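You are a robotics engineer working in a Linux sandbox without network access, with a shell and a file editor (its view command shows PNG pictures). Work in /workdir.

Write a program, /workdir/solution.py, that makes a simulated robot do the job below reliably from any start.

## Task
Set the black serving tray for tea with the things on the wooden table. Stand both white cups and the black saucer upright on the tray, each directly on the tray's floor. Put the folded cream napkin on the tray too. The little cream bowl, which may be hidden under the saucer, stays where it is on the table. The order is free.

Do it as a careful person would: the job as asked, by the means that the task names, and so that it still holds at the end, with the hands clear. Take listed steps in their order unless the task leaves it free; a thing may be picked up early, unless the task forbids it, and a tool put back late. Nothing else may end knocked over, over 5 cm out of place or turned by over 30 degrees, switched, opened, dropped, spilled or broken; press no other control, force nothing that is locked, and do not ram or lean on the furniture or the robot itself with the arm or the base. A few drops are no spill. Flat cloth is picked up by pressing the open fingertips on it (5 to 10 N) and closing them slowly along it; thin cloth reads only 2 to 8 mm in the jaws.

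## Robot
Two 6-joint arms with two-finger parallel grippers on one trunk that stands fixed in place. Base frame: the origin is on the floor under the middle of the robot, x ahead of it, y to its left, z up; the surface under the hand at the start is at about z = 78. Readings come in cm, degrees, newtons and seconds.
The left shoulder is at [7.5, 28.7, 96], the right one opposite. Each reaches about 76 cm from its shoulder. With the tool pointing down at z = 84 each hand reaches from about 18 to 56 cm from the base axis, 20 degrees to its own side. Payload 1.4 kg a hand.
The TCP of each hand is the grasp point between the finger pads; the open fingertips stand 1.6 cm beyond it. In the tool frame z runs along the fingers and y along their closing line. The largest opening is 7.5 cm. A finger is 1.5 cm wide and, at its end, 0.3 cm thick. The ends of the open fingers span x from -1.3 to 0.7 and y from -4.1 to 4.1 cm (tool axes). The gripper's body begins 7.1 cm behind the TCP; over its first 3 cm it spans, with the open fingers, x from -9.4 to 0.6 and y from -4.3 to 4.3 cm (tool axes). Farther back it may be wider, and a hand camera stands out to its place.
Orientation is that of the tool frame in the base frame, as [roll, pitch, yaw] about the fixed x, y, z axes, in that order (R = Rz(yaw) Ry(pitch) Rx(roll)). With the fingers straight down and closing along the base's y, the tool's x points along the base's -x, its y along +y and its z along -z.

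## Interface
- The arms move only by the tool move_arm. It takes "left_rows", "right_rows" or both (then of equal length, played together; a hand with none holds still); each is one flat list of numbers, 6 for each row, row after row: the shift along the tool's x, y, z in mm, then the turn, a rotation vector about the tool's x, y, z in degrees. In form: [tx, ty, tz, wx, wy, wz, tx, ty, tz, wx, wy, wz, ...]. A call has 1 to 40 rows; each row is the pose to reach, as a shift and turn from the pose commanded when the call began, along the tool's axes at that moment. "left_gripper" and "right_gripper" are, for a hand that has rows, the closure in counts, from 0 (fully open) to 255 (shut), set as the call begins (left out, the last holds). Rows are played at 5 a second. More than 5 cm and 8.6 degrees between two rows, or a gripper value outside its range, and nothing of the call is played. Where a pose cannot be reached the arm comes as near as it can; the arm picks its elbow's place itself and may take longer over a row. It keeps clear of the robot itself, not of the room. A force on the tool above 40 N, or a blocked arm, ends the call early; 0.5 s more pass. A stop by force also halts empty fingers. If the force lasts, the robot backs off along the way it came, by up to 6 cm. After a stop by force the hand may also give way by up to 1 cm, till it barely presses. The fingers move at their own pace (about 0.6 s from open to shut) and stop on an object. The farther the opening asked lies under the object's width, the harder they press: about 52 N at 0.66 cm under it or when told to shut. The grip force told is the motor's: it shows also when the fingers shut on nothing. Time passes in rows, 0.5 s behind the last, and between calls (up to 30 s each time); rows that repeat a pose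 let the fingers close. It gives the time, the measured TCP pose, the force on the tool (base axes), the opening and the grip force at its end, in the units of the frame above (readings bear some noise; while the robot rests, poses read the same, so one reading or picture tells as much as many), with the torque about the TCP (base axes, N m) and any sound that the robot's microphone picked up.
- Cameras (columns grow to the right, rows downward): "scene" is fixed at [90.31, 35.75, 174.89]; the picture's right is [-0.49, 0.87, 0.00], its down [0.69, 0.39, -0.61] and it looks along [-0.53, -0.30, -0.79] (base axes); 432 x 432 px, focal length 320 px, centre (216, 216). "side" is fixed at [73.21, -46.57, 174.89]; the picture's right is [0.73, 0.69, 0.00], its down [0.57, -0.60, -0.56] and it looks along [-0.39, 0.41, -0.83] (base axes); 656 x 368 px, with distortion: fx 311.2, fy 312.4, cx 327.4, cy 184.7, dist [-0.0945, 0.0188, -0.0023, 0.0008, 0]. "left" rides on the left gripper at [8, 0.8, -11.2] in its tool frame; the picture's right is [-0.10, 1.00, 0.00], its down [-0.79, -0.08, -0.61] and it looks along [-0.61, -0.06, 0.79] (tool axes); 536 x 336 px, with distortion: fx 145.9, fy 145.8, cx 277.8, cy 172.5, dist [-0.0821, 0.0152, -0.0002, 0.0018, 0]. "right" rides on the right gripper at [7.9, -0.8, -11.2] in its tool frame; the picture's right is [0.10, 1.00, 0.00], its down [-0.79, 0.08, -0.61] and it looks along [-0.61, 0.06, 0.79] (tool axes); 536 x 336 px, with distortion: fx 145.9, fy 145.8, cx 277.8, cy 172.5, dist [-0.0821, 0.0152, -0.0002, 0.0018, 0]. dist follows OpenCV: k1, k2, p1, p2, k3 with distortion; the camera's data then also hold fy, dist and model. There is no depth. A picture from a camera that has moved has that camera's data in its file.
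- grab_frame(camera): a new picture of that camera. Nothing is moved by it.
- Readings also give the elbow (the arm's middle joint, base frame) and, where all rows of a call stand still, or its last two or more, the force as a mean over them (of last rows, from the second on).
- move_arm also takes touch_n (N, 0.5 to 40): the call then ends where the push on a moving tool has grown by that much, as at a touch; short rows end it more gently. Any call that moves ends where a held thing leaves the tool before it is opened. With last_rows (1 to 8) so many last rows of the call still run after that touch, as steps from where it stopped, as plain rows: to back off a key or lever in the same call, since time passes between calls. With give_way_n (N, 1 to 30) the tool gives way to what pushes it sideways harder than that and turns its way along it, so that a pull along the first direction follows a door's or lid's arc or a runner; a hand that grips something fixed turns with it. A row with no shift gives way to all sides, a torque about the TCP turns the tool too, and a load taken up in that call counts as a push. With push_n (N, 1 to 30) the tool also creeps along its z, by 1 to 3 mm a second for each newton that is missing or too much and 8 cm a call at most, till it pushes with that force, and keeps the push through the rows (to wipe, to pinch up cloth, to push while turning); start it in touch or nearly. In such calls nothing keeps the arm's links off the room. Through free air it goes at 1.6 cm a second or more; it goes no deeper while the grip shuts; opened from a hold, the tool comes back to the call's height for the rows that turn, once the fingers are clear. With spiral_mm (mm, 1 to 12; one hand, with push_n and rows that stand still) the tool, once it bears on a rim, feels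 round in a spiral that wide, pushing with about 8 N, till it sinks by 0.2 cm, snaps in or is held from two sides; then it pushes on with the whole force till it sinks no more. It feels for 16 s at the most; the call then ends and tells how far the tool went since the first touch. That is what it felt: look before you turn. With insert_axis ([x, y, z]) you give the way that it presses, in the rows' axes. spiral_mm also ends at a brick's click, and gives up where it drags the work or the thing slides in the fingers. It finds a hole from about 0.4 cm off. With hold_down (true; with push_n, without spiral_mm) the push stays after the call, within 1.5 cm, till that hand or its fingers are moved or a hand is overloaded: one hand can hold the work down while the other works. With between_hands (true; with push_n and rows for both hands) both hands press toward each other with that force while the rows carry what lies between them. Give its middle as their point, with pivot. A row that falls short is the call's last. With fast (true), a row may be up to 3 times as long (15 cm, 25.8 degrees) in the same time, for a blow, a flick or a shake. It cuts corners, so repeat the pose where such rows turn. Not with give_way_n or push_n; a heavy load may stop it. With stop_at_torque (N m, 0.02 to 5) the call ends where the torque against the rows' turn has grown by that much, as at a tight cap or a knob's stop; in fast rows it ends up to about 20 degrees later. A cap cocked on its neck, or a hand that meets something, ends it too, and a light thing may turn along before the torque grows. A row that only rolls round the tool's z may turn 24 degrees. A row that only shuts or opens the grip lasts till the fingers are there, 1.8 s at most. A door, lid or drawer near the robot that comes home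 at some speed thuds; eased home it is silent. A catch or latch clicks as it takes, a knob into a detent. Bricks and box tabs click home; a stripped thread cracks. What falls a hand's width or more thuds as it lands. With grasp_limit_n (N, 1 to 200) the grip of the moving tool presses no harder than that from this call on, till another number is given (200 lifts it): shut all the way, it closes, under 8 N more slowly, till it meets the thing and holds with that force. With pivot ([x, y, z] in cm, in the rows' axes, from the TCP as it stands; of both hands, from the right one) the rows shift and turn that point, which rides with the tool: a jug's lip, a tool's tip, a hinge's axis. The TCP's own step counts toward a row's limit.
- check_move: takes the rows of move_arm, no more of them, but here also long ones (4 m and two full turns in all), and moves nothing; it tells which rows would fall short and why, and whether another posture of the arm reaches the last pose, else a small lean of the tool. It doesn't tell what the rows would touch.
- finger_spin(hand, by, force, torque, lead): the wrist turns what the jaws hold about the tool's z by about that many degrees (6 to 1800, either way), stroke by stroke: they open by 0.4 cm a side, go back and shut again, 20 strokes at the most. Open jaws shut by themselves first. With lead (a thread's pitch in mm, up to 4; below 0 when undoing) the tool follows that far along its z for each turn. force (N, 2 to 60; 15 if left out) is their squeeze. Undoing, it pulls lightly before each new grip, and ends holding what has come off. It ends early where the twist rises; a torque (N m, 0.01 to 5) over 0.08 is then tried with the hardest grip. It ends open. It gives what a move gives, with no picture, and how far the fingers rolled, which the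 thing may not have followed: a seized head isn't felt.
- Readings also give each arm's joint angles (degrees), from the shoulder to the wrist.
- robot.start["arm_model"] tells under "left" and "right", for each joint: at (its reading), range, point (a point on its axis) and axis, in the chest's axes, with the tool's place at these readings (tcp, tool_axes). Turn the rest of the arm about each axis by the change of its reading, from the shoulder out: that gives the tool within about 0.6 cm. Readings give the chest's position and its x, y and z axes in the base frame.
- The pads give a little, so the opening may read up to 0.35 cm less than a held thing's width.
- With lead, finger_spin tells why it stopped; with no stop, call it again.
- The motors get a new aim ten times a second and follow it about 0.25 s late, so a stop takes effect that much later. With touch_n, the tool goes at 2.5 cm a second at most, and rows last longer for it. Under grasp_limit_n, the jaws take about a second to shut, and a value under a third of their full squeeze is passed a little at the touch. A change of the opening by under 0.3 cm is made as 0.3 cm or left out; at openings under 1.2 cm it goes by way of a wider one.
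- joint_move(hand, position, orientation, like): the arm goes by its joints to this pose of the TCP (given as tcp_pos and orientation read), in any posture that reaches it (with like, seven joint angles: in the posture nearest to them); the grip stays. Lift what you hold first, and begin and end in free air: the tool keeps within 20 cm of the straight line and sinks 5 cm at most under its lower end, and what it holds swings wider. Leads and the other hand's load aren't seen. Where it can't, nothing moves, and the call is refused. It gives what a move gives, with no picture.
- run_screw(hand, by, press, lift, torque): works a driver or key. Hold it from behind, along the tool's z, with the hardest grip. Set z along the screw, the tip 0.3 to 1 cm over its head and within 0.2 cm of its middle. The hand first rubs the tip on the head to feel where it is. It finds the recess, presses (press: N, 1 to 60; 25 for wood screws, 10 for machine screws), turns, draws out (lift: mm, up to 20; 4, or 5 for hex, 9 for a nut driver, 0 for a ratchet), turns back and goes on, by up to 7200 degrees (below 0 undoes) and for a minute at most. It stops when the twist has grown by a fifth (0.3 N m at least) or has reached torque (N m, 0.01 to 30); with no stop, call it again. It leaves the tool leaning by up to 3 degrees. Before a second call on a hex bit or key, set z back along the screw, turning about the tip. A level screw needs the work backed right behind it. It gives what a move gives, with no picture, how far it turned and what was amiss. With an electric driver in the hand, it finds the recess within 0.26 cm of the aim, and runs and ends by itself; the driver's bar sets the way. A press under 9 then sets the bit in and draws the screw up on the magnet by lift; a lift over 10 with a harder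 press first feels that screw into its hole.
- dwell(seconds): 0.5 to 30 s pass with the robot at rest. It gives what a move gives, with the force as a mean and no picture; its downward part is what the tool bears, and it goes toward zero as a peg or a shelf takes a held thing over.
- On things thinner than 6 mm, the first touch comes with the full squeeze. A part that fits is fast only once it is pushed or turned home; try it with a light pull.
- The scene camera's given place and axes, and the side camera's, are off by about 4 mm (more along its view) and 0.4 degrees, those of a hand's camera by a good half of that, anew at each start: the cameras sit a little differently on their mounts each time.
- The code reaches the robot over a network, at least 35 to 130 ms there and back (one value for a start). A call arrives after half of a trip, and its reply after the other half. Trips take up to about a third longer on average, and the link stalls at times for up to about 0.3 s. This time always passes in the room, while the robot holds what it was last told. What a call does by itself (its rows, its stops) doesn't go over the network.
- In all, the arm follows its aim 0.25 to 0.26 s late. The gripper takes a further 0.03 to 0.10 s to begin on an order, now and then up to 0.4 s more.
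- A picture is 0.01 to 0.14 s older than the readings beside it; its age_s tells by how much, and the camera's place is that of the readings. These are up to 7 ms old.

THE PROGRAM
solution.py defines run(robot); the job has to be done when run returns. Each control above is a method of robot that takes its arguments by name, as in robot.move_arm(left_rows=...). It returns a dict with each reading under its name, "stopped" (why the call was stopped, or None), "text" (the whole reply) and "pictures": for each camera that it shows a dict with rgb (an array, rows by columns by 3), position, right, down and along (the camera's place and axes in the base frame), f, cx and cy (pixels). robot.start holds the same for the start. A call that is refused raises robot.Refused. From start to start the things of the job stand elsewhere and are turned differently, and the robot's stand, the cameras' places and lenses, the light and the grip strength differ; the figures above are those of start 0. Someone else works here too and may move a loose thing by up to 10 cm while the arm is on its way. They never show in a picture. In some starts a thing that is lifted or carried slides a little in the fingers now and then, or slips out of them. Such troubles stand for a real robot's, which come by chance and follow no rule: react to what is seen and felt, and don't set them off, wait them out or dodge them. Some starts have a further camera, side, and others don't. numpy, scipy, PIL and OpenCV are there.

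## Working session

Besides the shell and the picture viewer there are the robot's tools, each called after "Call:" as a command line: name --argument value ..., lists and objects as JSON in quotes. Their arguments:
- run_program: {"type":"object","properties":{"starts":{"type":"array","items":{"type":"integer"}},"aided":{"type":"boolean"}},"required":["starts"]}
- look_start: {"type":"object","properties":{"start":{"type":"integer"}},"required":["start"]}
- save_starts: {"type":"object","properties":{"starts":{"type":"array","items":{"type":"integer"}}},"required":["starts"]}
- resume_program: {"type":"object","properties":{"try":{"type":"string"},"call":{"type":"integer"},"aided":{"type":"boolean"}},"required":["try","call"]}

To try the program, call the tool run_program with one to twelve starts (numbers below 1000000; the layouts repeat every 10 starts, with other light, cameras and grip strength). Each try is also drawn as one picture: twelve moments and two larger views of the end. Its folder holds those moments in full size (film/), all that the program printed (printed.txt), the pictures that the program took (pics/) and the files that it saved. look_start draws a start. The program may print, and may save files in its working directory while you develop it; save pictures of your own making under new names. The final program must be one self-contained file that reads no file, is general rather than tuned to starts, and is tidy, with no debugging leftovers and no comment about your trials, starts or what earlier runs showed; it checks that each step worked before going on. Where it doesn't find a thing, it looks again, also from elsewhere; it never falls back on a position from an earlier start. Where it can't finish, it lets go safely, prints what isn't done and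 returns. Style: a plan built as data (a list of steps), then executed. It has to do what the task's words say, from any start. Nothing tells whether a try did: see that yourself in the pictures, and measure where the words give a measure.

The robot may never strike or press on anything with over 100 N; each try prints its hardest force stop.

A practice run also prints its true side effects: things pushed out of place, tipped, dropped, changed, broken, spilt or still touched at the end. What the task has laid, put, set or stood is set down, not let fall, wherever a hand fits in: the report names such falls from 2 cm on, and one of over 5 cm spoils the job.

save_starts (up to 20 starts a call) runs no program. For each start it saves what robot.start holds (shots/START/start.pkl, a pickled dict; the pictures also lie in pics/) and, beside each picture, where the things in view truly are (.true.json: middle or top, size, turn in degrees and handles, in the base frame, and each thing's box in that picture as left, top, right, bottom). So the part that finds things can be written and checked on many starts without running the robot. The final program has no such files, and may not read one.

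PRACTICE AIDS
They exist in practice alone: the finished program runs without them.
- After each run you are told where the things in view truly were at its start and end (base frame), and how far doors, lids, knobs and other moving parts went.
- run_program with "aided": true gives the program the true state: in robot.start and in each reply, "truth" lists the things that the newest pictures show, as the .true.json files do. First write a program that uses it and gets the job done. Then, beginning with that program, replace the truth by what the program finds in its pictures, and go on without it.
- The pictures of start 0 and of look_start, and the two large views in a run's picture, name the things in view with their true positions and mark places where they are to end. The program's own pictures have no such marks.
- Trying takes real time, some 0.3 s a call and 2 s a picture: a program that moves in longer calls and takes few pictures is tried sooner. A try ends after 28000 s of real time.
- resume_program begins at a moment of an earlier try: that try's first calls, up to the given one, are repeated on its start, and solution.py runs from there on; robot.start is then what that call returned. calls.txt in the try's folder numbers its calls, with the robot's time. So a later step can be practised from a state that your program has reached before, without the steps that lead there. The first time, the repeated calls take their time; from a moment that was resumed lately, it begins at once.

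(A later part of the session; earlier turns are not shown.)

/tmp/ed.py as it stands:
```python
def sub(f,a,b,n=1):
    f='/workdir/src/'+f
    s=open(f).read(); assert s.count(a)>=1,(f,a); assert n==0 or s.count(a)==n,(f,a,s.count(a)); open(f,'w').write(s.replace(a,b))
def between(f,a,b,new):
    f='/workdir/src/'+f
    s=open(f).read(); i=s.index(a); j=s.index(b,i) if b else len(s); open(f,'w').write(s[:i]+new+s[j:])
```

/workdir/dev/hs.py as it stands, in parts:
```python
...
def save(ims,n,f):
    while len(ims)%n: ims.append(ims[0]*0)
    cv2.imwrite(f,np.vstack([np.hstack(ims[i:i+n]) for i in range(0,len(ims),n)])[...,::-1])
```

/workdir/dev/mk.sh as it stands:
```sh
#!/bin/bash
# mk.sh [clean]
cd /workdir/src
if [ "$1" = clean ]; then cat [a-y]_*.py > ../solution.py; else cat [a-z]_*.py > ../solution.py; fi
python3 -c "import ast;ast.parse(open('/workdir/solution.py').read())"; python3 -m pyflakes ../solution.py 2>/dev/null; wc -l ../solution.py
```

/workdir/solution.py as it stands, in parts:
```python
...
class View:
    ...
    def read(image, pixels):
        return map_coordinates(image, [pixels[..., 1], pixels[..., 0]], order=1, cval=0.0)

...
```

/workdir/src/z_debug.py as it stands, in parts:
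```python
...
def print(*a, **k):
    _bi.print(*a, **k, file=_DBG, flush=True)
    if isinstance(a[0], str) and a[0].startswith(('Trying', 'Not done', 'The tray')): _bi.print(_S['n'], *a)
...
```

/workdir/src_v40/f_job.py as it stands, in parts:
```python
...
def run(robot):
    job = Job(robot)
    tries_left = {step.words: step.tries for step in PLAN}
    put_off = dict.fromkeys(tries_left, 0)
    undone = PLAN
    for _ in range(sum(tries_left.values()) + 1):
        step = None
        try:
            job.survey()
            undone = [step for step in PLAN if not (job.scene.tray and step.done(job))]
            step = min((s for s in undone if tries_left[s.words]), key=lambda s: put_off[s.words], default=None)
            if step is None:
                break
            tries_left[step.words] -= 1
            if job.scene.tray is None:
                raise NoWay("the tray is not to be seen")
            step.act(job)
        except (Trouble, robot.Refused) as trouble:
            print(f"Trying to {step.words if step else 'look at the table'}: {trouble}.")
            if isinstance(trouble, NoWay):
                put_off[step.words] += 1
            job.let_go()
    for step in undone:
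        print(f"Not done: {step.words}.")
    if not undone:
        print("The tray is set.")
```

```bash
cd /workdir; sed -n 300,580p src/c_see.py
```

```text
class Scene:
    tray: Thing = None
    offsets: np.ndarray = None       # how far from there each camera sees the tray
    saucer: Thing = None
    napkin: Thing = None
    bowl: Thing = None
    cups: list = field(default_factory=list)
    upright: list = field(default_factory=list)      # where dishes stood upright when the scene was read
    doubted: list = field(default_factory=list)      # things that the fixed cameras saw and a hand did not
    handled: Thing = None            # the saucer as last known, once a hand has touched it

    def to_set(self):
        return [thing for thing in (self.saucer, self.napkin, *self.cups) if thing]

    def solids(self, *but):
        things = [self.tray, self.saucer, self.bowl, *self.cups]
        return [t for t in things if t is not None and not any(t is b for b in but)]

    def depth_on_tray(self, points):
        return box_depth(self.tray.to_own(points), TRAY_FLOOR)

    def over_rim(self, point):
        return self.depth_on_tray(point) < 1.5 and box_depth(self.tray.to_own(point), TRAY_OUTER) > -0.5

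    def can_slide(self, thing):
        """Whether it is the napkin or the saucer, with its lowest part on the tray's floor."""
        return thing.kind != "cup" and self.depth_on_tray(thing.foot + 12 * thing.lean[:, 2]) > 0

    def resting(self, thing):
        """The thing upright, at the height of what lies under it."""
        z = FLOOR_Z if self.depth_on_tray(thing.foot) > 0 else TABLE_Z
        return replace(thing, foot=np.r_[thing.foot[:2], z], lean=UPRIGHT)

    def saucer_room(self, feet):
        """The space between a saucer on the table at each of these places and what could prop it up."""
        room = np.maximum(-box_depth(self.tray.to_own(feet), TRAY_OUTER) - RADIUS["saucer"], self.depth_on_tray(feet) - 6.2)
        for thing in filter(None, [self.bowl, *self.cups]):
            room = np.minimum(room, length((feet - thing.foot)[..., :2]) - RADIUS["saucer"] - 4.0)
        return room

    def stood_there(self, dish):
        return any(length(foot - dish.foot) < 0.9 for foot in self.upright)

    def missing(self):
        return ([kind for kind in ("tray", "saucer", "napkin") if getattr(self, kind) is None]
                + ["cup"] * (2 - len(self.cups)))


def sight(views, guess, offsets=None):
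    """One thing fitted in every view, and the merged result; offsets are the views' own errors."""
    offsets = np.zeros((len(views), 3)) if offsets is None else offsets
    fits = [fit_outline(view, replace(guess, foot=guess.foot + offset)) for view, offset in zip(views, offsets)]
    weights = np.array([view.trust * fit.seen ** 2 * max(fit.quality - 0.3, 0.01) ** 2 + 1e-9
                        for view, fit in zip(views, fits)])
    weights /= weights.sum()

    def mean(values):
        return weights @ np.array(values)

    thing = replace(guess, foot=mean([fit.thing.foot for fit in fits] - offsets),
                    yaw=mean([fit.thing.yaw for fit in fits]), half=mean([fit.thing.half for fit in fits]))
    return Sighting(thing, mean([fit.quality for fit in fits]), mean([fit.seen for fit in fits]), fits)


def best_of(sightings, least):
    good = [s for s in sightings if s.quality >= least and s.seen > 0.4]
    return max(good, key=lambda s: s.quality * s.seen ** 0.3, default=None)


def find_tray(views, former, offsets=None):
    guesses = candidates(views, "tray", TABLE_Z, 3 if former else 5) + ([former] if former else [])
    found = best_of([sight(views, guess, offsets) for guess in guesses], 0.45)
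    return found and best_of([found, sight(views, found.thing, offsets)], 0.45)


def outline_scores(view, kind, feet, reach, lean=UPRIGHT):
    """How well a dish's outline shows with its foot at each of these places, which lie close together."""
    middle = feet.mean(0)
    points, normals = view.silhouette(SHAPES[kind] @ lean.T + middle, 72)
    values, seen = view.contrast("faint" if kind == "saucer" else kind, points - middle + feet[:, None], normals, reach)
    return values.sum(1) / np.maximum(seen.sum(1), 50 if kind == "saucer" else 36)


def rim_scores(view, feet, lean):
    """The same for the bright rim of a cup."""
    middle = feet.mean(0)
    points, normals = view.silhouette(lathe([(4.42, 6.55)]) @ lean.T + middle, 40)
    pixels = view.project(points - middle + feet[:, None])
    on, within, beyond = (view.read(view.light, pixels + k * normals) for k in (0, -1.8, 1.8))
    return (view.read(view.open, pixels) * (0.6 * level_off(4 * (on - within)) + 0.4 * level_off(4 * (on - beyond)))).mean(1)


def place_dish(views, offsets, dish, span):
    """The best place within span for a dish that keeps its lean and height: its score, and the dish there."""
    step, reach, sizes = (0.45, 1.5, [1.0]) if span > 1 else (0.2, 1.2, SIZES)
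    steps = np.arange(-round(span / step), round(span / step) + 1) * step
    feet = dish.foot + grid(steps, steps, [0])
    found = []
    for size in sizes:
        scores = np.array([outline_scores(view, dish.kind, feet + offset, reach, size * dish.lean)
                           + (0.5 * rim_scores(view, feet + offset, size * dish.lean) if dish.kind == "cup" else 0)
                           for view, offset in zip(views, offsets)])
        trust = [view.trust for view in views]
        foot = feet[np.average(scores, axis=0, weights=trust).argmax()]
        found.append((np.average(scores[:, length(feet - foot) < 0.5].max(1), weights=trust), replace(dish, foot=foot)))
    return max(found, key=itemgetter(0))


def upright_score(views, offsets, dish):
    return place_dish(views, offsets, place_dish(views, offsets, dish, 2.0)[1], 0.6)[0]


def leaning_fit(views, offsets, dish, span, unlike=()):
    """The leaning dish within span of this one that fits the views best: its score, and that dish.

    It does not lean like the dishes in unlike."""
    least, most, step = LEANS[dish.kind]
    middle = 0.6 * HEIGHT[dish.kind] * UP

    def tipping(dish, angles):
        lean = tipped(angles)
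        foot = dish.to_base(middle) - lean @ middle
        return replace(dish, foot=np.r_[foot[:2], TABLE_Z + 0.15 - (SHAPES[dish.kind] @ lean[2]).min()], lean=lean)

    rough = [(*place_dish(views, offsets, tipping(dish, angles), span), angles)
             for angles in step * grid(range(-4, 5), range(-4, 5))
             if least < length(angles) < most and all(tipped(angles)[:, 2] @ other.lean[:, 2] < 0.88 for other in unlike)]
    return max((place_dish(views, offsets, tipping(near, angles + change), 0.6)
                for _, near, angles in sorted(rough, key=itemgetter(0))[-3:]
                for change in step / 3 * grid((-1, 0, 1), (-1, 0, 1))), key=itemgetter(0))


def cup_as_it_lies(views, offsets, cup, before):
    """The cup that was taken to be upright, or a tipped one if it has moved and that fits clearly better."""
    for known in before.doubted:     # a hand may have seen more of its handle
        if known.kind == "cup" and not known.leans and length(known.foot - cup.foot) < 0.8:
            cup = replace(cup, yaw=known.yaw, clues=known.clues)
    if before.tray is None or before.stood_there(cup):
        return cup
    doubted = [thing for thing in before.doubted[-1:] if thing.leans and length(thing.foot - cup.foot) < 6]
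    score, fallen = leaning_fit(views, offsets, cup, 2.0, doubted)
    if fallen.lean[2, 2] > np.cos(np.radians(LEANS["cup"][0])) or score < upright_score(views, offsets, cup) + 0.09:
        return cup
    fallen.clues = 0.0
    find_handle(fallen, views, [replace(fallen, foot=fallen.foot + offset) for offset in offsets])
    return fallen


def held_error(views, offsets, kind, foot):
    """How far from foot the fixed cameras see the dish that a hand holds over the tray."""
    steps = np.arange(-3.9, 4.0, 0.3)
    shifts = grid(steps, steps, [0])
    total, weight = np.zeros(3), 0.03
    for view, offset in zip(views, offsets):
        scores = outline_scores(view, kind, foot + offset + shifts, 1.3) / (0.5 if kind == "saucer" else 1)
        scores -= 0.015 * length(shifts) ** 2
        trust = max(scores.max() - 0.42, 0)
        total, weight = total + trust * shifts[scores.argmax()], weight + trust
    return total / weight


def saucer_on_tray(views, scene, former):
    """The saucer if it stands on the tray, where its outline hardly shows; most likely at its former place."""
    feet = scene.tray.to_base(grid(np.arange(-12, 12.1, 0.4), np.arange(-8.4, 8.5, 0.4), [FLOOR_Z - TABLE_Z]))
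    scores = [outline_scores(view, "saucer", feet + offset, 1.2) for view, offset in zip(views, scene.offsets)]
    score = np.average(scores, axis=0, weights=[view.trust for view in views])
    if former:
        score += 0.08 * np.exp(-length(feet - former.foot) ** 2 / 6)
    return Thing("saucer", feet[score.argmax()]) if score.max() > 0.27 else None


def level_saucer(views, scene, before):
    """The saucer if it lies level: on the bowl, on the table or on the tray."""
    def best_at(z):
        found = [sight(views, guess, scene.offsets) for guess in candidates(views, "saucer", z, 4)]
        found = best_of([s for s in found if box_depth(scene.tray.to_own(s.thing.foot), TRAY_OUTER) < 1], 0.58)
        return found and found.thing

    raised = None if scene.bowl else best_at(TABLE_Z + HEIGHT["bowl"])
    if raised and (not before.handled or not before.bowl or length((raised.foot - before.bowl.foot)[:2]) < 4):
        return raised
    return best_at(TABLE_Z) or saucer_on_tray(views, scene, before.handled)


def propped_saucer(views, scene, former):
    """The saucer if it leans on something near its former place, or lies on the tray's rim, and that fits best."""
    score, saucer = leaning_fit(views, scene.offsets, former, 7.0)
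    level = Thing("saucer", np.r_[saucer.to_base(1.4 * UP)[:2], TABLE_Z + TRAY_HEIGHT])
    level_score, level = place_dish(views, scene.offsets, place_dish(views, scene.offsets, level, 2.5)[1], 0.6)
    if level_score > score - 0.01 and scene.over_rim(level.foot):
        score, saucer = level_score, level
    on_bowl = scene.bowl is not None and length((saucer.foot - scene.bowl.foot)[:2]) < 4.5
    if score < 0.3 or on_bowl or scene.saucer_room(saucer.foot) > -0.5:
        return None
    return None if scene.saucer and score < upright_score(views, scene.offsets, scene.saucer) + 0.02 else saucer


def cup_candidates(view, count):
    """The places on the table where a cup's outline and rim show best."""
    feet = grid(np.arange(*TABLE_X, 0.7), np.arange(*TABLE_Y, 0.7), [TABLE_Z])
    blocks = (feet[:, :2] // 20) @ (1, 100)
    scores = np.zeros(len(feet))
    for block in np.unique(blocks):
        near = feet[blocks == block]
        scores[blocks == block] = outline_scores(view, "cup", near, 2.5) + 0.7 * rim_scores(view, near, UPRIGHT)
    found = []
    while len(found) < count and scores.max() > 0.3:
        found.append(Thing("cup", feet[scores.argmax()]))
        scores[length(feet - found[-1].foot) < 5] = 0
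    return found


def round_things(views, scene, before):
    """The sightings of cups and of the bowl, best first."""
    guesses = []
    for guess in (before.cups + [cup for view in views for cup in cup_candidates(view, 4)]
                  + candidates(views, "bowl", TABLE_Z, 4)):
        if all(length(guess.foot - other.foot) > 2.5 for other in guesses):
            guesses.append(scene.resting(Thing("cup", guess.foot)))
    found = []
    for guess in guesses:
        cup = best_of([sight(views, guess, scene.offsets)], 0.4)
        found.append(cup and best_of([sight(views, scene.resting(cup.thing), scene.offsets)], 0.48))
        if scene.depth_on_tray(guess.foot) < 0:
            found.append(best_of([sight(views, replace(guess, kind="bowl"), scene.offsets)], 0.68))

    def rank(sighting):              # bowl and cup look alike, but the bowl stays where it is
        thing = sighting.thing
        former = before.bowl is not None and length(thing.foot - before.bowl.foot) < 4
        quality = np.average([fit.quality for fit in sighting.fits],
                             weights=[view.trust * fit.seen ** 2 + 1e-9 for view, fit in zip(views, sighting.fits)])
        return quality * sighting.seen ** 0.3 + (thing.kind == "bowl") * (0.3 if former else -0.03)

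    kept = []
    for sighting in sorted(filter(None, found), key=rank, reverse=True):
        if all(length(sighting.thing.foot - other.thing.foot) > 6.5 for other in kept):
            find_handle(sighting.thing, views, [fit.thing for fit in sighting.fits])
            kept.append(sighting)
    return kept


def read_scene(views, before):
    """Finds all things in the views, masking each once it is sure; before is the scene as last known."""
    tray = find_tray(views, before.tray)
    if tray is None:
        return Scene(bowl=before.bowl, doubted=before.doubted, handled=before.handled)
    offsets = [(fit.thing.foot - tray.thing.foot) * (fit.quality > 0.45 and fit.seen > 0.5) for fit in tray.fits]
    scene = Scene(tray.thing, np.array(offsets), doubted=before.doubted)

    def masked(cloud):
        return [view.without(cloud + offset) for view, offset in zip(views, scene.offsets)]

    bare, rounds = views, round_things(views, scene, before)
    scene.bowl = next((s.thing for s in rounds if s.thing.kind == "bowl"), None)
    cups = [s for s in rounds if s.thing.kind == "cup"]
    scene.cups = [s.thing for s in cups if s.quality > 0.62][:2]
    for thing in scene.solids(scene.tray):
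        views = masked(1.1 * SHAPES[thing.kind] + thing.foot)

    guesses = candidates(views, "napkin", TABLE_Z, 2) + ([before.napkin] if before.napkin else [])
    napkin = best_of([sight(views, scene.resting(guess), scene.offsets) for guess in guesses], 0.5)
    if napkin:
        scene.napkin = napkin.thing
        views = masked(scene.napkin.to_base(mirrored([(*scene.napkin.half + 0.3, 0.5)])))
        cups = [s for s in cups if box_depth(scene.napkin.to_own(s.thing.foot), scene.napkin.half) < 1.0]
    scene.cups = (scene.cups + [s.thing for s in cups if s.quality <= 0.62])[:2]
    scene.cups = [cup_as_it_lies(bare, scene.offsets, cup, before) for cup in scene.cups]

    scene.saucer = level_saucer(views, scene, before)
    if before.handled:
        scene.bowl = scene.bowl or before.bowl
        if not (scene.saucer and before.stood_there(scene.saucer)):
            scene.saucer = propped_saucer(views, scene, before.handled) or scene.saucer
        scene.handled = scene.saucer or before.handled
    if scene.saucer and not lies_low(scene.saucer):
        scene.bowl = Thing("bowl", np.r_[scene.saucer.foot[:2], TABLE_Z])
    scene.upright = [dish.foot for dish in (scene.saucer, *scene.cups) if dish and not dish.leans]
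    return scene
```

```bash
cd /workdir; python3 - <<'E'
exec(open('/tmp/ed.py').read())
sub('f_job.py','except (Trouble, robot.Refused) as trouble:','except (Trouble, robot.Refused, ValueError) as trouble:')
E
dev/mk.sh clean; cp -r src src_v41; cp solution.py dev/solution_v41.py; grep -n -i -E "debug|dbg|truth|open\(|pickle|start [0-9]|trial" solution.py; awk 'length>135' solution.py | wc -l
```

```text
1658 ../solution.py
0
```

Call:
run_program --starts '[300,301,302,303,304,305,306,307,308,309]'

```text
start 300: the program ran to its end; ended at 302 s after 123 calls; force stops 0; side effects: none; picture: runs/041_start300/film.png
truly, at the start (base frame, cm): saucer middle [53.0, -30.0, 82.1], turned -90.0 degrees; tray top [44.5, 11.0, 78.3], turned -11.0 degrees; small cup middle [42.1, 47.3, 81.1], turned 54.0 degrees; large cup middle [32.7, -29.5, 81.4], turned 135.0 degrees; napkin middle [72.9, -23.9, 78.2], its own corners [[71.5, -12.7, 78.1], [72.8, -13.4, 78.4], [71.4, -13.3, 78.2], [73.6, -12.9, 78.2]], 27% lying open; serving tray middle [44.5, 11.0, 79.2], turned -11.0 degrees; tasting bowl middle [53.0, -30.0, 79.5], turned -90.0 degrees
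truly, at the end (base frame, cm): saucer middle [50.7, 16.1, 79.4], turned -29.0 degrees; tray top [44.5, 11.0, 78.3], turned -10.0 degrees; small cup middle [36.1, 19.5, 81.4], turned 26.0 degrees; large cup middle [30.6, 7.2, 81.7], turned 113.0 degrees; napkin middle [45.3, 4.5, 78.7], its own corners [[35.5, -0.3, 78.4], [35.6, 1.2, 78.7], [35.9, 0.1, 78.5], [35.1, 1.6, 78.5]], 24% lying open; teaspoon middle [21.5, 71.5, 86.7], turned -4.0 degrees; teaspoon middle [22.0, 76.2, 86.7], turned 3.0 degrees; tasting bowl middle [53.0, -30.0, 79.5], turned -89.0 degrees; sugar bowl lid middle [54.5, 73.5, 93.6], turned -90.0 degrees
Trying to stand the second cup on the tray: the hand does not see the cup where it was.
The tray is set.

start 301: the program ran to its end; ended at 237 s after 103 calls; force stops 0; side effects: none; picture: runs/041_start301/film.png
truly, at the start (base frame, cm): saucer middle [48.0, -40.0, 82.1], turned -90.0 degrees; tray top [37.9, -3.9, 78.3], turned -88.0 degrees; small cup middle [44.5, 30.2, 81.1], turned 136.0 degrees; large cup middle [28.0, -46.1, 81.4], turned 123.0 degrees; napkin middle [67.9, -33.9, 78.2], its own corners [[66.5, -22.8, 78.1], [67.8, -23.4, 78.4], [66.4, -23.3, 78.2], [68.6, -22.9, 78.2]], 27% lying open; serving tray middle [37.9, -3.9, 79.2], turned -88.0 degrees; tasting bowl middle [48.0, -40.0, 79.5], turned -90.0 degrees
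truly, at the end (base frame, cm): saucer middle [31.4, 3.5, 79.4], turned -40.0 degrees; tray top [37.9, -3.9, 78.3], turned -88.0 degrees; small cup middle [43.6, 8.2, 81.4], turned 130.0 degrees; large cup middle [30.8, -13.9, 81.7], turned 121.0 degrees; napkin middle [43.6, -11.3, 79.0], its own corners [[39.4, -1.8, 79.0], [38.7, -2.6, 79.4], [38.0, -2.8, 78.9], [41.4, -2.2, 79.4]], 23% lying open; teaspoon middle [16.5, 61.5, 86.7], turned -4.0 degrees; teaspoon middle [17.0, 66.2, 86.7], turned 3.0 degrees; tasting bowl middle [48.0, -40.0, 79.5], turned -91.0 degrees; sugar bowl lid middle [49.5, 63.5, 93.6], turned -90.0 degrees; sugar bowl middle [49.5, 63.5, 89.2], turned -90.0 degrees
Trying to stand the second cup on the tray: the hand does not see the cup where it was.
The tray is set.

start 302: the program ran to its end; ended at 240 s after 99 calls; force stops 0; side effects: none; picture: runs/041_start302/film.png
truly, at the start (base frame, cm): saucer middle [48.0, -40.0, 82.1], turned -90.0 degrees; tray top [47.1, -0.5, 78.3], turned 14.0 degrees; small cup middle [48.3, 26.9, 81.1], turned 13.0 degrees; large cup middle [32.7, -42.9, 81.4], turned 74.0 degrees; napkin middle [67.9, -33.9, 78.2], its own corners [[66.5, -22.8, 78.1], [67.8, -23.4, 78.4], [66.4, -23.3, 78.2], [68.6, -22.9, 78.2]], 27% lying open; serving tray middle [47.1, -0.5, 79.2], turned 14.0 degrees; tasting bowl middle [48.0, -40.0, 79.5], turned -90.0 degrees
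truly, at the end (base frame, cm): saucer middle [56.1, -3.6, 79.4], turned -53.0 degrees; tray top [47.1, -0.5, 78.3], turned 14.0 degrees; small cup middle [56.1, 8.8, 81.4], turned -50.0 degrees; large cup middle [40.7, -7.7, 81.7], turned 75.0 degrees; napkin middle [38.8, 4.2, 78.6], its own corners [[31.6, -4.0, 78.4], [30.8, -2.4, 78.8], [31.5, -3.5, 78.5], [30.3, -2.6, 78.5]], 26% lying open; teaspoon middle [16.5, 61.5, 86.7], turned -4.0 degrees; teaspoon middle [17.0, 66.2, 86.7], turned 3.0 degrees; tasting bowl middle [48.0, -40.0, 79.5], turned -90.0 degrees
The tray is set.

start 303: the program ran to its end; ended at 290 s after 117 calls; force stops 0; side effects: none; picture: runs/041_start303/film.png
truly, at the start (base frame, cm): saucer middle [53.0, -40.0, 82.1], turned -90.0 degrees; tray top [50.5, -3.7, 78.3], turned 1.0 degrees; small cup middle [43.0, 26.1, 81.1], turned -143.0 degrees; large cup middle [28.3, -32.3, 81.4], turned 7.0 degrees; napkin middle [72.9, -33.9, 78.2], its own corners [[71.5, -22.8, 78.1], [72.8, -23.4, 78.4], [71.4, -23.3, 78.2], [73.6, -22.9, 78.2]], 27% lying open; serving tray middle [50.5, -3.7, 79.2], turned 1.0 degrees; tasting bowl middle [53.0, -40.0, 79.5], turned -90.0 degrees
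truly, at the end (base frame, cm): saucer middle [58.7, -8.8, 79.4], turned -65.0 degrees; tray top [50.5, -3.7, 78.3], turned 1.0 degrees; small cup middle [59.0, 5.1, 81.4], turned 149.0 degrees; large cup middle [42.2, -10.6, 81.7], turned 43.0 degrees; napkin middle [43.2, 1.9, 78.7], its own corners [[35.4, -5.6, 78.4], [34.4, -3.2, 78.9], [35.4, -4.6, 78.6], [34.4, -3.8, 78.5]], 25% lying open; teaspoon middle [21.5, 61.5, 86.7], turned -4.0 degrees; teaspoon middle [22.0, 66.2, 86.7], turned 3.0 degrees; tasting bowl middle [53.0, -40.0, 79.5], turned -90.0 degrees; sugar bowl lid middle [54.5, 63.5, 93.6], turned -90.0 degrees; sugar bowl middle [54.5, 63.5, 89.2], turned -90.0 degrees
Trying to stand the first cup on the tray: the hand does not see the cup where it was.
The tray is set.

start 304: the program ran to its end; ended at 292 s after 114 calls; force stops 0; side effects: none; picture: runs/041_start304/film.png
truly, at the start (base frame, cm): saucer middle [53.0, -35.0, 82.1], turned -90.0 degrees; tray top [40.4, 6.2, 78.3], turned 175.0 degrees; small cup middle [58.3, 33.3, 81.1], turned -147.0 degrees; large cup middle [32.7, -26.4, 81.4], turned -37.0 degrees; napkin middle [72.9, -28.9, 78.2], its own corners [[71.5, -17.8, 78.1], [72.8, -18.4, 78.4], [71.4, -18.3, 78.2], [73.6, -17.9, 78.2]], 27% lying open; serving tray middle [40.4, 6.2, 79.2], turned 175.0 degrees; tasting bowl middle [53.0, -35.0, 79.5], turned -90.0 degrees
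truly, at the end (base frame, cm): saucer middle [33.9, 12.8, 79.4], turned -39.0 degrees; tray top [40.4, 6.2, 78.3], turned 175.0 degrees; small cup middle [50.8, 11.6, 81.4], turned -111.0 degrees; large cup middle [28.0, -0.3, 81.7], turned -61.0 degrees; napkin middle [42.8, 1.2, 78.9], its own corners [[37.9, -3.3, 78.4], [34.1, -4.2, 78.5], [34.3, -4.8, 78.4], [36.8, -1.8, 78.4]], 25% lying open; teaspoon middle [21.5, 66.5, 86.7], turned -4.0 degrees; teaspoon middle [22.0, 71.2, 86.7], turned 3.0 degrees; tasting bowl middle [53.0, -35.0, 79.5], turned -89.0 degrees; sugar bowl lid middle [54.5, 68.5, 93.6], turned -90.0 degrees; sugar bowl middle [54.5, 68.5, 89.2], turned -90.0 degrees
The tray is set.

start 305: the program ran to its end; ended at 267 s after 110 calls; force stops 0; side effects: none; picture: runs/041_start305/film.png
truly, at the start (base frame, cm): saucer middle [53.0, -40.0, 82.1], turned -90.0 degrees; tray top [52.8, -5.1, 78.3], turned -174.0 degrees; small cup middle [52.3, 26.6, 81.1], turned 104.0 degrees; large cup middle [33.0, -31.4, 81.4], turned -108.0 degrees; napkin middle [72.9, -33.9, 78.2], its own corners [[71.5, -22.8, 78.1], [72.8, -23.4, 78.4], [71.4, -23.3, 78.2], [73.6, -22.9, 78.2]], 27% lying open; serving tray middle [52.8, -5.1, 79.2], turned -174.0 degrees; tasting bowl middle [53.0, -40.0, 79.5], turned -90.0 degrees
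truly, at the end (base frame, cm): saucer middle [61.5, -9.3, 79.4], turned -42.0 degrees; tray top [52.8, -5.1, 78.3], turned -174.0 degrees; small cup middle [62.7, 5.0, 81.4], turned 43.0 degrees; large cup middle [45.0, -12.6, 81.7], turned -110.0 degrees; napkin middle [44.7, 1.3, 78.7], its own corners [[35.6, -5.0, 78.4], [35.9, -4.0, 78.7], [36.0, -4.7, 78.5], [34.9, -3.2, 78.7]], 26% lying open; teaspoon middle [21.5, 61.5, 86.7], turned -4.0 degrees; teaspoon middle [22.0, 66.2, 86.7], turned 3.0 degrees; tasting bowl middle [53.0, -40.0, 79.5], turned -90.0 degrees; sugar bowl lid middle [54.5, 63.5, 93.6], turned -90.0 degrees; sugar bowl middle [54.5, 63.5, 89.2], turned -90.0 degrees
The tray is set.

start 306: the program ran to its end; ended at 273 s after 107 calls; force stops 0; side effects: none; picture: runs/041_start306/film.png
truly, at the start (base frame, cm): saucer middle [53.0, -35.0, 82.1], turned -90.0 degrees; tray top [56.3, 3.6, 78.3], turned 176.0 degrees; small cup middle [38.8, 31.5, 81.1], turned -83.0 degrees; large cup middle [32.9, -28.6, 81.4], turned 158.0 degrees; napkin middle [72.9, -28.9, 78.2], its own corners [[71.5, -17.8, 78.1], [72.8, -18.4, 78.4], [71.4, -18.3, 78.2], [73.6, -17.9, 78.2]], 27% lying open; serving tray middle [56.3, 3.6, 79.2], turned 176.0 degrees; tasting bowl middle [53.0, -35.0, 79.5], turned -90.0 degrees
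truly, at the end (base frame, cm): saucer middle [65.7, 7.1, 79.4], turned -102.0 degrees; tray top [56.3, 3.6, 78.3], turned 176.0 degrees; small cup middle [49.4, 9.4, 81.4], turned -62.0 degrees; large cup middle [61.1, -5.5, 81.7], turned -153.0 degrees; napkin middle [47.8, -2.4, 78.7], its own corners [[38.4, -7.3, 78.4], [38.2, -5.8, 79.0], [38.4, -6.6, 78.8], [37.8, -5.5, 79.2]], 25% lying open; teaspoon middle [21.5, 66.5, 86.7], turned -4.0 degrees; teaspoon middle [22.0, 71.2, 86.7], turned 3.0 degrees; tasting bowl middle [53.0, -35.0, 79.5], turned -91.0 degrees; sugar bowl lid middle [54.5, 68.5, 93.6], turned -90.0 degrees; sugar bowl middle [54.5, 68.5, 89.2], turned -90.0 degrees
The tray is set.

start 307: the program ran to its end; ended at 380 s after 147 calls; force stops 0; side effects: none; picture: runs/041_start307/film.png
truly, at the start (base frame, cm): saucer middle [53.0, -40.0, 82.1], turned -90.0 degrees; tray top [41.9, -5.4, 78.3], turned -95.0 degrees; small cup middle [43.8, 27.2, 81.1], turned -82.0 degrees; large cup middle [34.2, -36.4, 81.4], turned -27.0 degrees; napkin middle [72.9, -33.9, 78.2], its own corners [[71.5, -22.8, 78.1], [72.8, -23.4, 78.4], [71.4, -23.3, 78.2], [73.6, -22.9, 78.2]], 27% lying open; serving tray middle [41.9, -5.4, 79.2], turned -95.0 degrees; tasting bowl middle [53.0, -40.0, 79.5], turned -90.0 degrees
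truly, at the end (base frame, cm): saucer middle [46.4, 2.1, 79.4], turned -41.0 degrees; tray top [41.9, -5.4, 78.3], turned -95.0 degrees; small cup middle [35.3, 6.0, 81.4], turned -12.0 degrees; large cup middle [34.5, -6.1, 81.7], turned -31.0 degrees; napkin middle [39.6, -16.0, 78.6], its own corners [[29.7, -21.0, 78.4], [29.5, -18.9, 78.7], [30.1, -20.4, 78.5], [29.2, -19.0, 78.5]], 26% lying open; teaspoon middle [21.5, 61.5, 86.7], turned -4.0 degrees; teaspoon middle [22.0, 66.2, 86.7], turned 3.0 degrees; tasting bowl middle [56.0, -42.0, 79.5], turned -93.0 degrees
Trying to stand the saucer on the tray: the right arm stopped: stopped in row 8 (right hand): the held thing left the tool; the commanded pose is now the measured one.
Trying to stand the saucer on the tray: the hand does not see the saucer where it was.
The tray is set.

start 308: the program ran to its end; ended at 284 s after 114 calls; force stops 0; side effects: none; picture: runs/041_start308/film.png
truly, at the start (base frame, cm): saucer middle [53.0, -40.0, 82.1], turned -90.0 degrees; tray top [58.2, -3.8, 78.3], turned -9.0 degrees; small cup middle [43.3, 36.6, 81.1], turned -170.0 degrees; large cup middle [36.5, -38.0, 81.4], turned 60.0 degrees; napkin middle [72.9, -33.9, 78.2], its own corners [[71.5, -22.8, 78.1], [72.8, -23.4, 78.4], [71.4, -23.3, 78.2], [73.6, -22.9, 78.2]], 27% lying open; serving tray middle [58.2, -3.8, 79.2], turned -9.0 degrees; tasting bowl middle [53.0, -40.0, 79.5], turned -90.0 degrees
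truly, at the end (base frame, cm): saucer middle [67.0, -0.3, 79.4], turned -16.0 degrees; tray top [58.2, -3.8, 78.3], turned -9.0 degrees; small cup middle [48.7, 4.0, 81.4], turned -145.0 degrees; large cup middle [64.9, -11.8, 81.7], turned 56.0 degrees; napkin middle [49.4, -9.7, 78.6], its own corners [[39.3, -14.0, 78.4], [39.2, -12.3, 79.0], [39.6, -13.7, 78.6], [38.9, -12.1, 79.0]], 26% lying open; teaspoon middle [21.5, 61.5, 86.7], turned -4.0 degrees; teaspoon middle [22.0, 66.2, 86.7], turned 3.0 degrees; tasting bowl middle [53.0, -40.0, 79.5], turned -89.0 degrees
The tray is set.

start 309: the program ran to its end; ended at 314 s after 126 calls; force stops 0; side effects: none; picture: runs/041_start309/film.png
truly, at the start (base frame, cm): saucer middle [53.0, -35.0, 82.1], turned -90.0 degrees; tray top [44.6, 0.8, 78.3], turned -82.0 degrees; small cup middle [39.5, 41.7, 81.1], turned 90.0 degrees; large cup middle [27.2, -41.5, 81.4], turned 138.0 degrees; napkin middle [72.9, -28.9, 78.2], its own corners [[71.5, -17.8, 78.1], [72.8, -18.4, 78.4], [71.4, -18.3, 78.2], [73.6, -17.9, 78.2]], 27% lying open; serving tray middle [44.6, 0.8, 79.2], turned -82.0 degrees; tasting bowl middle [53.0, -35.0, 79.5], turned -90.0 degrees
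truly, at the end (base frame, cm): saucer middle [49.1, 7.7, 79.4], turned -65.0 degrees; tray top [44.6, 0.8, 78.3], turned -82.0 degrees; small cup middle [36.8, 12.5, 81.4], turned -2.0 degrees; large cup middle [35.0, 1.8, 81.7], turned 156.0 degrees; napkin middle [44.3, -8.0, 78.9], its own corners [[35.7, -14.6, 78.4], [36.6, -14.6, 78.6], [36.8, -15.0, 78.5], [35.1, -13.1, 78.5]], 24% lying open; teaspoon middle [21.5, 66.5, 86.7], turned -4.0 degrees; teaspoon middle [22.0, 71.2, 86.7], turned 3.0 degrees; tasting bowl middle [53.0, -35.0, 79.5], turned -89.0 degrees; sugar bowl lid middle [54.5, 68.5, 93.6], turned -90.0 degrees; sugar bowl middle [54.5, 68.5, 89.2], turned -90.0 degrees
Trying to stand the saucer on the tray: the hand does not see the saucer where it was.
Trying to stand the second cup on the tray: the cup's handle is not where it seemed to be.
The tray is set.
```

```bash
cd /workdir; ls runs/041_start300 runs/041_start300/film; cat dev/chk.py | head -60; cat dev/ends.py
```

```text
runs/041_start300:
calls.txt
film
film.png
pics
printed.txt
solution.py

runs/041_start300/film:
00_0s.png
01_22s.png
02_39s.png
03_64s.png
04_95s.png
05_122s.png
06_153s.png
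07_173s.png
08_212s.png
09_246s.png
10_276s.png
11_302s.png
exec(open('/workdir/dev/hs.py').read())
import re
for r in sorted(sum([glob.glob('/workdir/runs/'+p) for p in sys.argv[1:]],[])):
    L=pickle.load(open(f'{r}/log.pkl','rb')); tr=[e for e in L if e[0]=='pic'][-1][4]
    t=true_of(tr,'serving tray'); tray=Thing('tray',t[0],t[1]); C=np.array(tr['napkin']['corners'])
    hull=cv2.convexHull(C[:,:2].astype(np.float32)); out=r.split('/')[-1]
    for n,rad in(('saucer',4.2),('small cup',2.1),('large cup',2.2)):
        p,_,tilt=true_of(tr,n)
        out+=' | %s z%.1f t%d wall%4.1f nap%4.1f'%(n[:2],p[2],tilt,box_depth(tray.to_own(p),TRAY_FLOOR),-cv2.pointPolygonTest(hull,tuple(map(float,p[:2])),True)-rad)
    out+=' | nap %d%% top%.1f edge%4.1f'%(100*tr['napkin']['lies_open'],tr['napkin']['top_z'],box_depth(tray.to_own(C),TRAY_FLOOR).min())
    d=open(f'{r}/dbg.txt').read(); print(out,'| surveys',d.count('SCENE'),'slides',d.count('SLIDE'))
exec(open('/workdir/dev/hs.py').read())
ims=[]
for r in sorted(sum([glob.glob('/workdir/runs/'+p) for p in sys.argv[1:]],[])):
    L=pickle.load(open(f'{r}/log.pkl','rb'))
    p=[e for e in L if e[0]=='pic' and e[2]=='scene'][-1]
    v=View(p[3]); t=true_of(p[4],'serving tray')[0]
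    s=400/(length(v.place-t)**-1*v.focal[0]*46)
    im=draw(v,[],scale=s,gamma=0.8); m=(v.project(t)*s).astype(int)+300
    im=np.pad(im,((300,300),(300,300),(0,0)))[m[1]-200:m[1]+200,m[0]-200:m[0]+200].copy()
    cv2.putText(im,r.split('/')[-1]+' %.0f%%'%(100*p[4]['napkin']['lies_open']),(5,20),0,.6,(255,255,0),2); ims.append(im)
save(ims,min(4,(len(ims)+1)//2),'/workdir/pics/m1.png')
```

View /workdir/runs/041_start307/film.png

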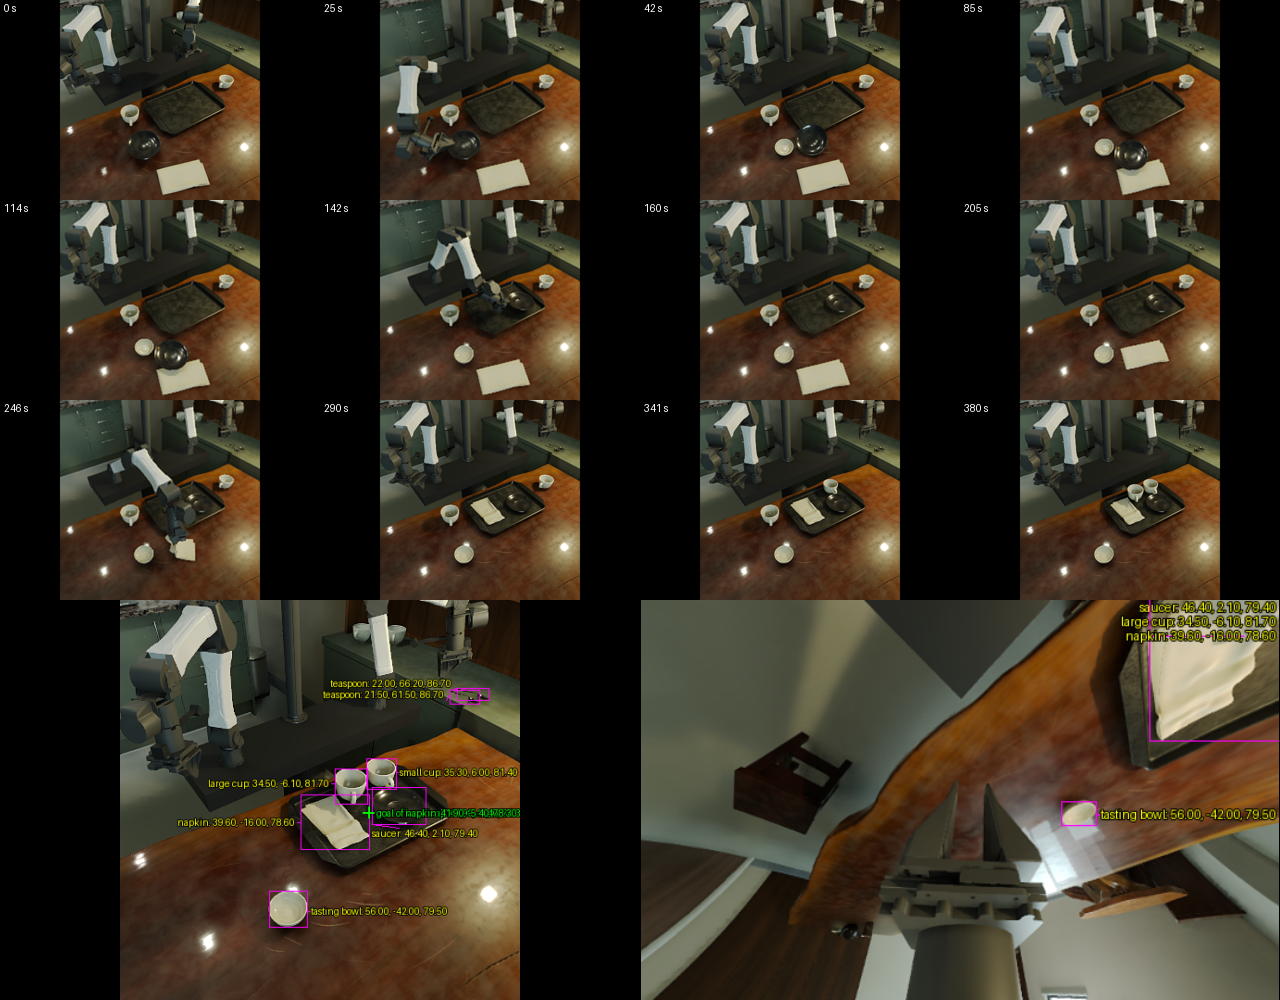

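```bash
cd /workdir; cat > dev/ends2.py <<'E'
import sys,glob,cv2,numpy as np
from PIL import Image
ims=[]
for r in sorted(sum([glob.glob('/workdir/runs/'+p) for p in sys.argv[1:]],[])):
    im=np.array(Image.open(sorted(glob.glob(r+'/film/*.png'))[-1]).convert('RGB'))
    h,w=im.shape[:2]
    c=im[int(h*.3):int(h*.88),int(w*.33):int(w*.91)]
    c=cv2.resize(c,(400,400),interpolation=cv2.INTER_CUBIC); c=(255*(c/255.)**.75).astype(np.uint8)
    cv2.putText(c,r.split('/')[-1],(5,20),0,.6,(255,255,0),2); ims.append(c)
n=4
while len(ims)%n: ims.append(np.zeros_like(ims[0]))
Image.fromarray(np.vstack([np.hstack(ims[i:i+n]) for i in range(0,len(ims),n)])).save('/workdir/pics/m1.png')
E
python3 dev/ends2.py '041_*'; cut -c1-170 runs/041_start307/calls.txt | sed -n 1,70p; ls runs/041_start307/pics | head -80
```

```text
1 3.4 s move_arm
2 9.7 s move_arm
3 9.8 s grab_frame
4 9.9 s grab_frame
5 19.3 s move_arm
6 20.3 s move_arm
7 20.4 s grab_frame
8 22.3 s move_arm
9 22.4 s grab_frame
10 24.6 s move_arm
11 27.6 s move_arm
12 29.5 s move_arm
13 30.5 s move_arm
14 33.2 s move_arm
15 34.8 s move_arm
16 37.0 s move_arm
17 38.3 s move_arm
18 42.1 s move_arm
19 42.3 s grab_frame
20 42.5 s grab_frame
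21 58.2 s move_arm
22 60.8 s move_arm
23 62.0 s move_arm
24 64.1 s move_arm
25 67.1 s move_arm
26 72.5 s move_arm
27 74.6 s move_arm
28 76.4 s move_arm
29 85.2 s move_arm
30 88.6 s move_arm
31 88.7 s grab_frame
32 88.9 s grab_frame
33 102.6 s move_arm
34 104.0 s move_arm
35 104.2 s grab_frame
36 106.0 s move_arm
37 106.2 s grab_frame
38 108.2 s move_arm
39 114.4 s move_arm
40 114.5 s grab_frame
41 114.7 s grab_frame
42 125.5 s move_arm
43 126.8 s move_arm
44 127.0 s grab_frame
45 129.0 s move_arm
46 129.1 s grab_frame
47 131.3 s move_arm
48 132.3 s move_arm
49 135.2 s move_arm
50 137.0 s move_arm
51 138.1 s move_arm
52 142.5 s move_arm
53 142.6 s grab_frame
54 142.7 s grab_frame
55 145.3 s move_arm
56 148.3 s move_arm
57 150.8 s move_arm
58 153.0 s move_arm
59 154.8 s move_arm
60 160.1 s move_arm
61 160.2 s grab_frame
62 160.3 s grab_frame
63 177.2 s move_arm
64 179.9 s move_arm
65 181.3 s move_arm
66 181.4 s grab_frame
67 183.7 s move_arm
68 186.8 s move_arm
69 192.2 s move_arm
70 194.3 s move_arm
000_left.json
000_left.png
000_right.json
000_right.png
000_scene.json
000_scene.png
000_side.json
000_side.png
004_scene.json
004_scene.png
005_side.json
005_side.png
009_right.json
009_right.png
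011_right.json
011_right.png
025_scene.json
025_scene.png
026_side.json
026_side.png
041_scene.json
041_scene.png
042_side.json
042_side.png
046_right.json
046_right.png
048_right.json
048_right.png
053_scene.json
053_scene.png
054_side.json
054_side.png
058_right.json
058_right.png
060_right.json
060_right.png
069_scene.json
069_scene.png
070_side.json
070_side.png
079_scene.json
079_scene.png
080_side.json
080_side.png
085_right.json
085_right.png
095_scene.json
095_scene.png
096_side.json
096_side.png
100_right.json
100_right.png
102_right.json
102_right.png
118_scene.json
118_scene.png
119_side.json
119_side.png
120_right.json
120_right.png
134_scene.json
134_scene.png
135_side.json
135_side.png
140_left.json
140_left.png
142_left.json
142_left.png
147_scene.json
147_scene.png
148_side.json
148_side.png
156_scene.json
156_scene.png
157_side.json
157_side.png
159_right.json
159_right.png
161_right.json
161_right.png
```

View /workdir/pics/m1.png

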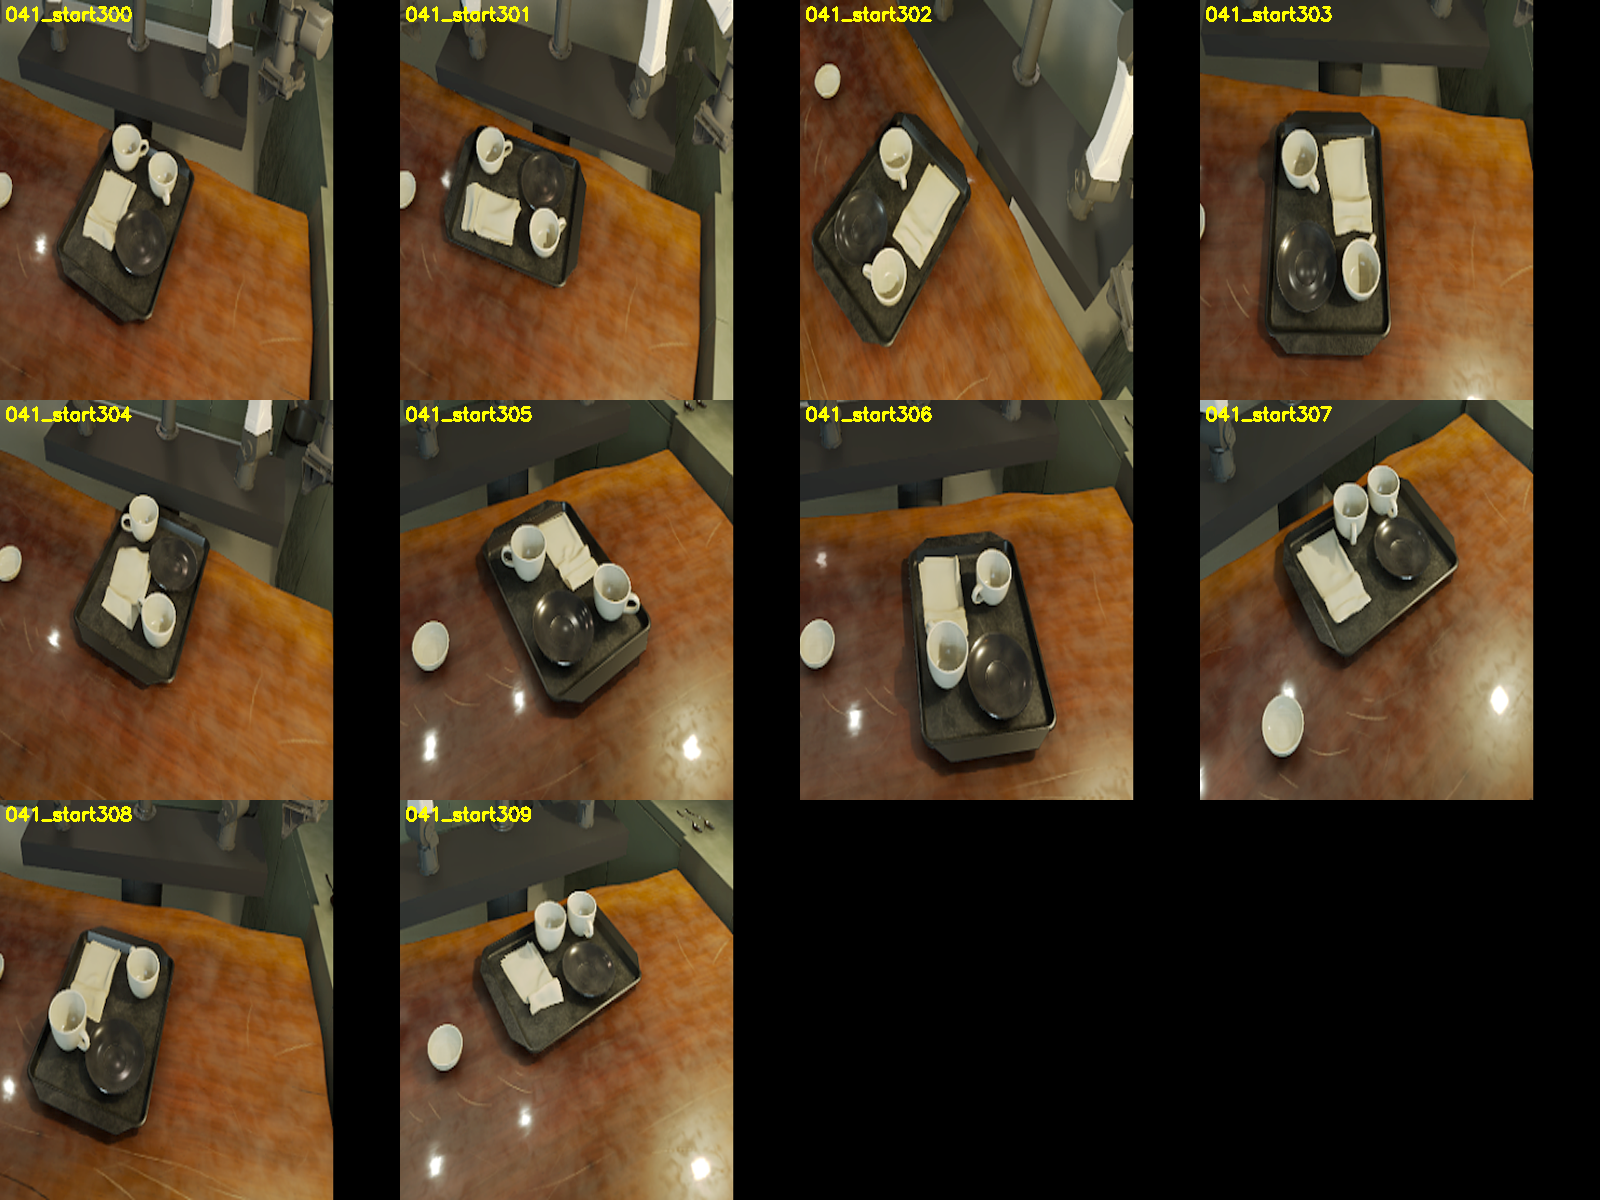

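```bash
cd /workdir/runs/041_start307/pics; python3 - <<'E'
from PIL import Image
import numpy as np, cv2
def L(n,box=None,size=(640,400)):
    im=Image.open(n).convert('RGB')
    if box: im=im.crop(box)
    a=np.array(im.resize(size,Image.BICUBIC)); a=(255*(a/255.)**.7).astype(np.uint8)
    cv2.putText(a,n,(5,20),0,.6,(255,255,0),2); return a
print(Image.open('053_scene.png').size)
rows=[np.hstack([L('053_scene.png',(100,240,356,400)),L('069_scene.png',(100,240,356,400))]),
np.hstack([L('046_right.png'),L('048_right.png')]),
np.hstack([L('058_right.png'),L('060_right.png')])]
Image.fromarray(np.vstack(rows)).save('/workdir/pics/m2.png')
E
```

```text
(432, 432)
```

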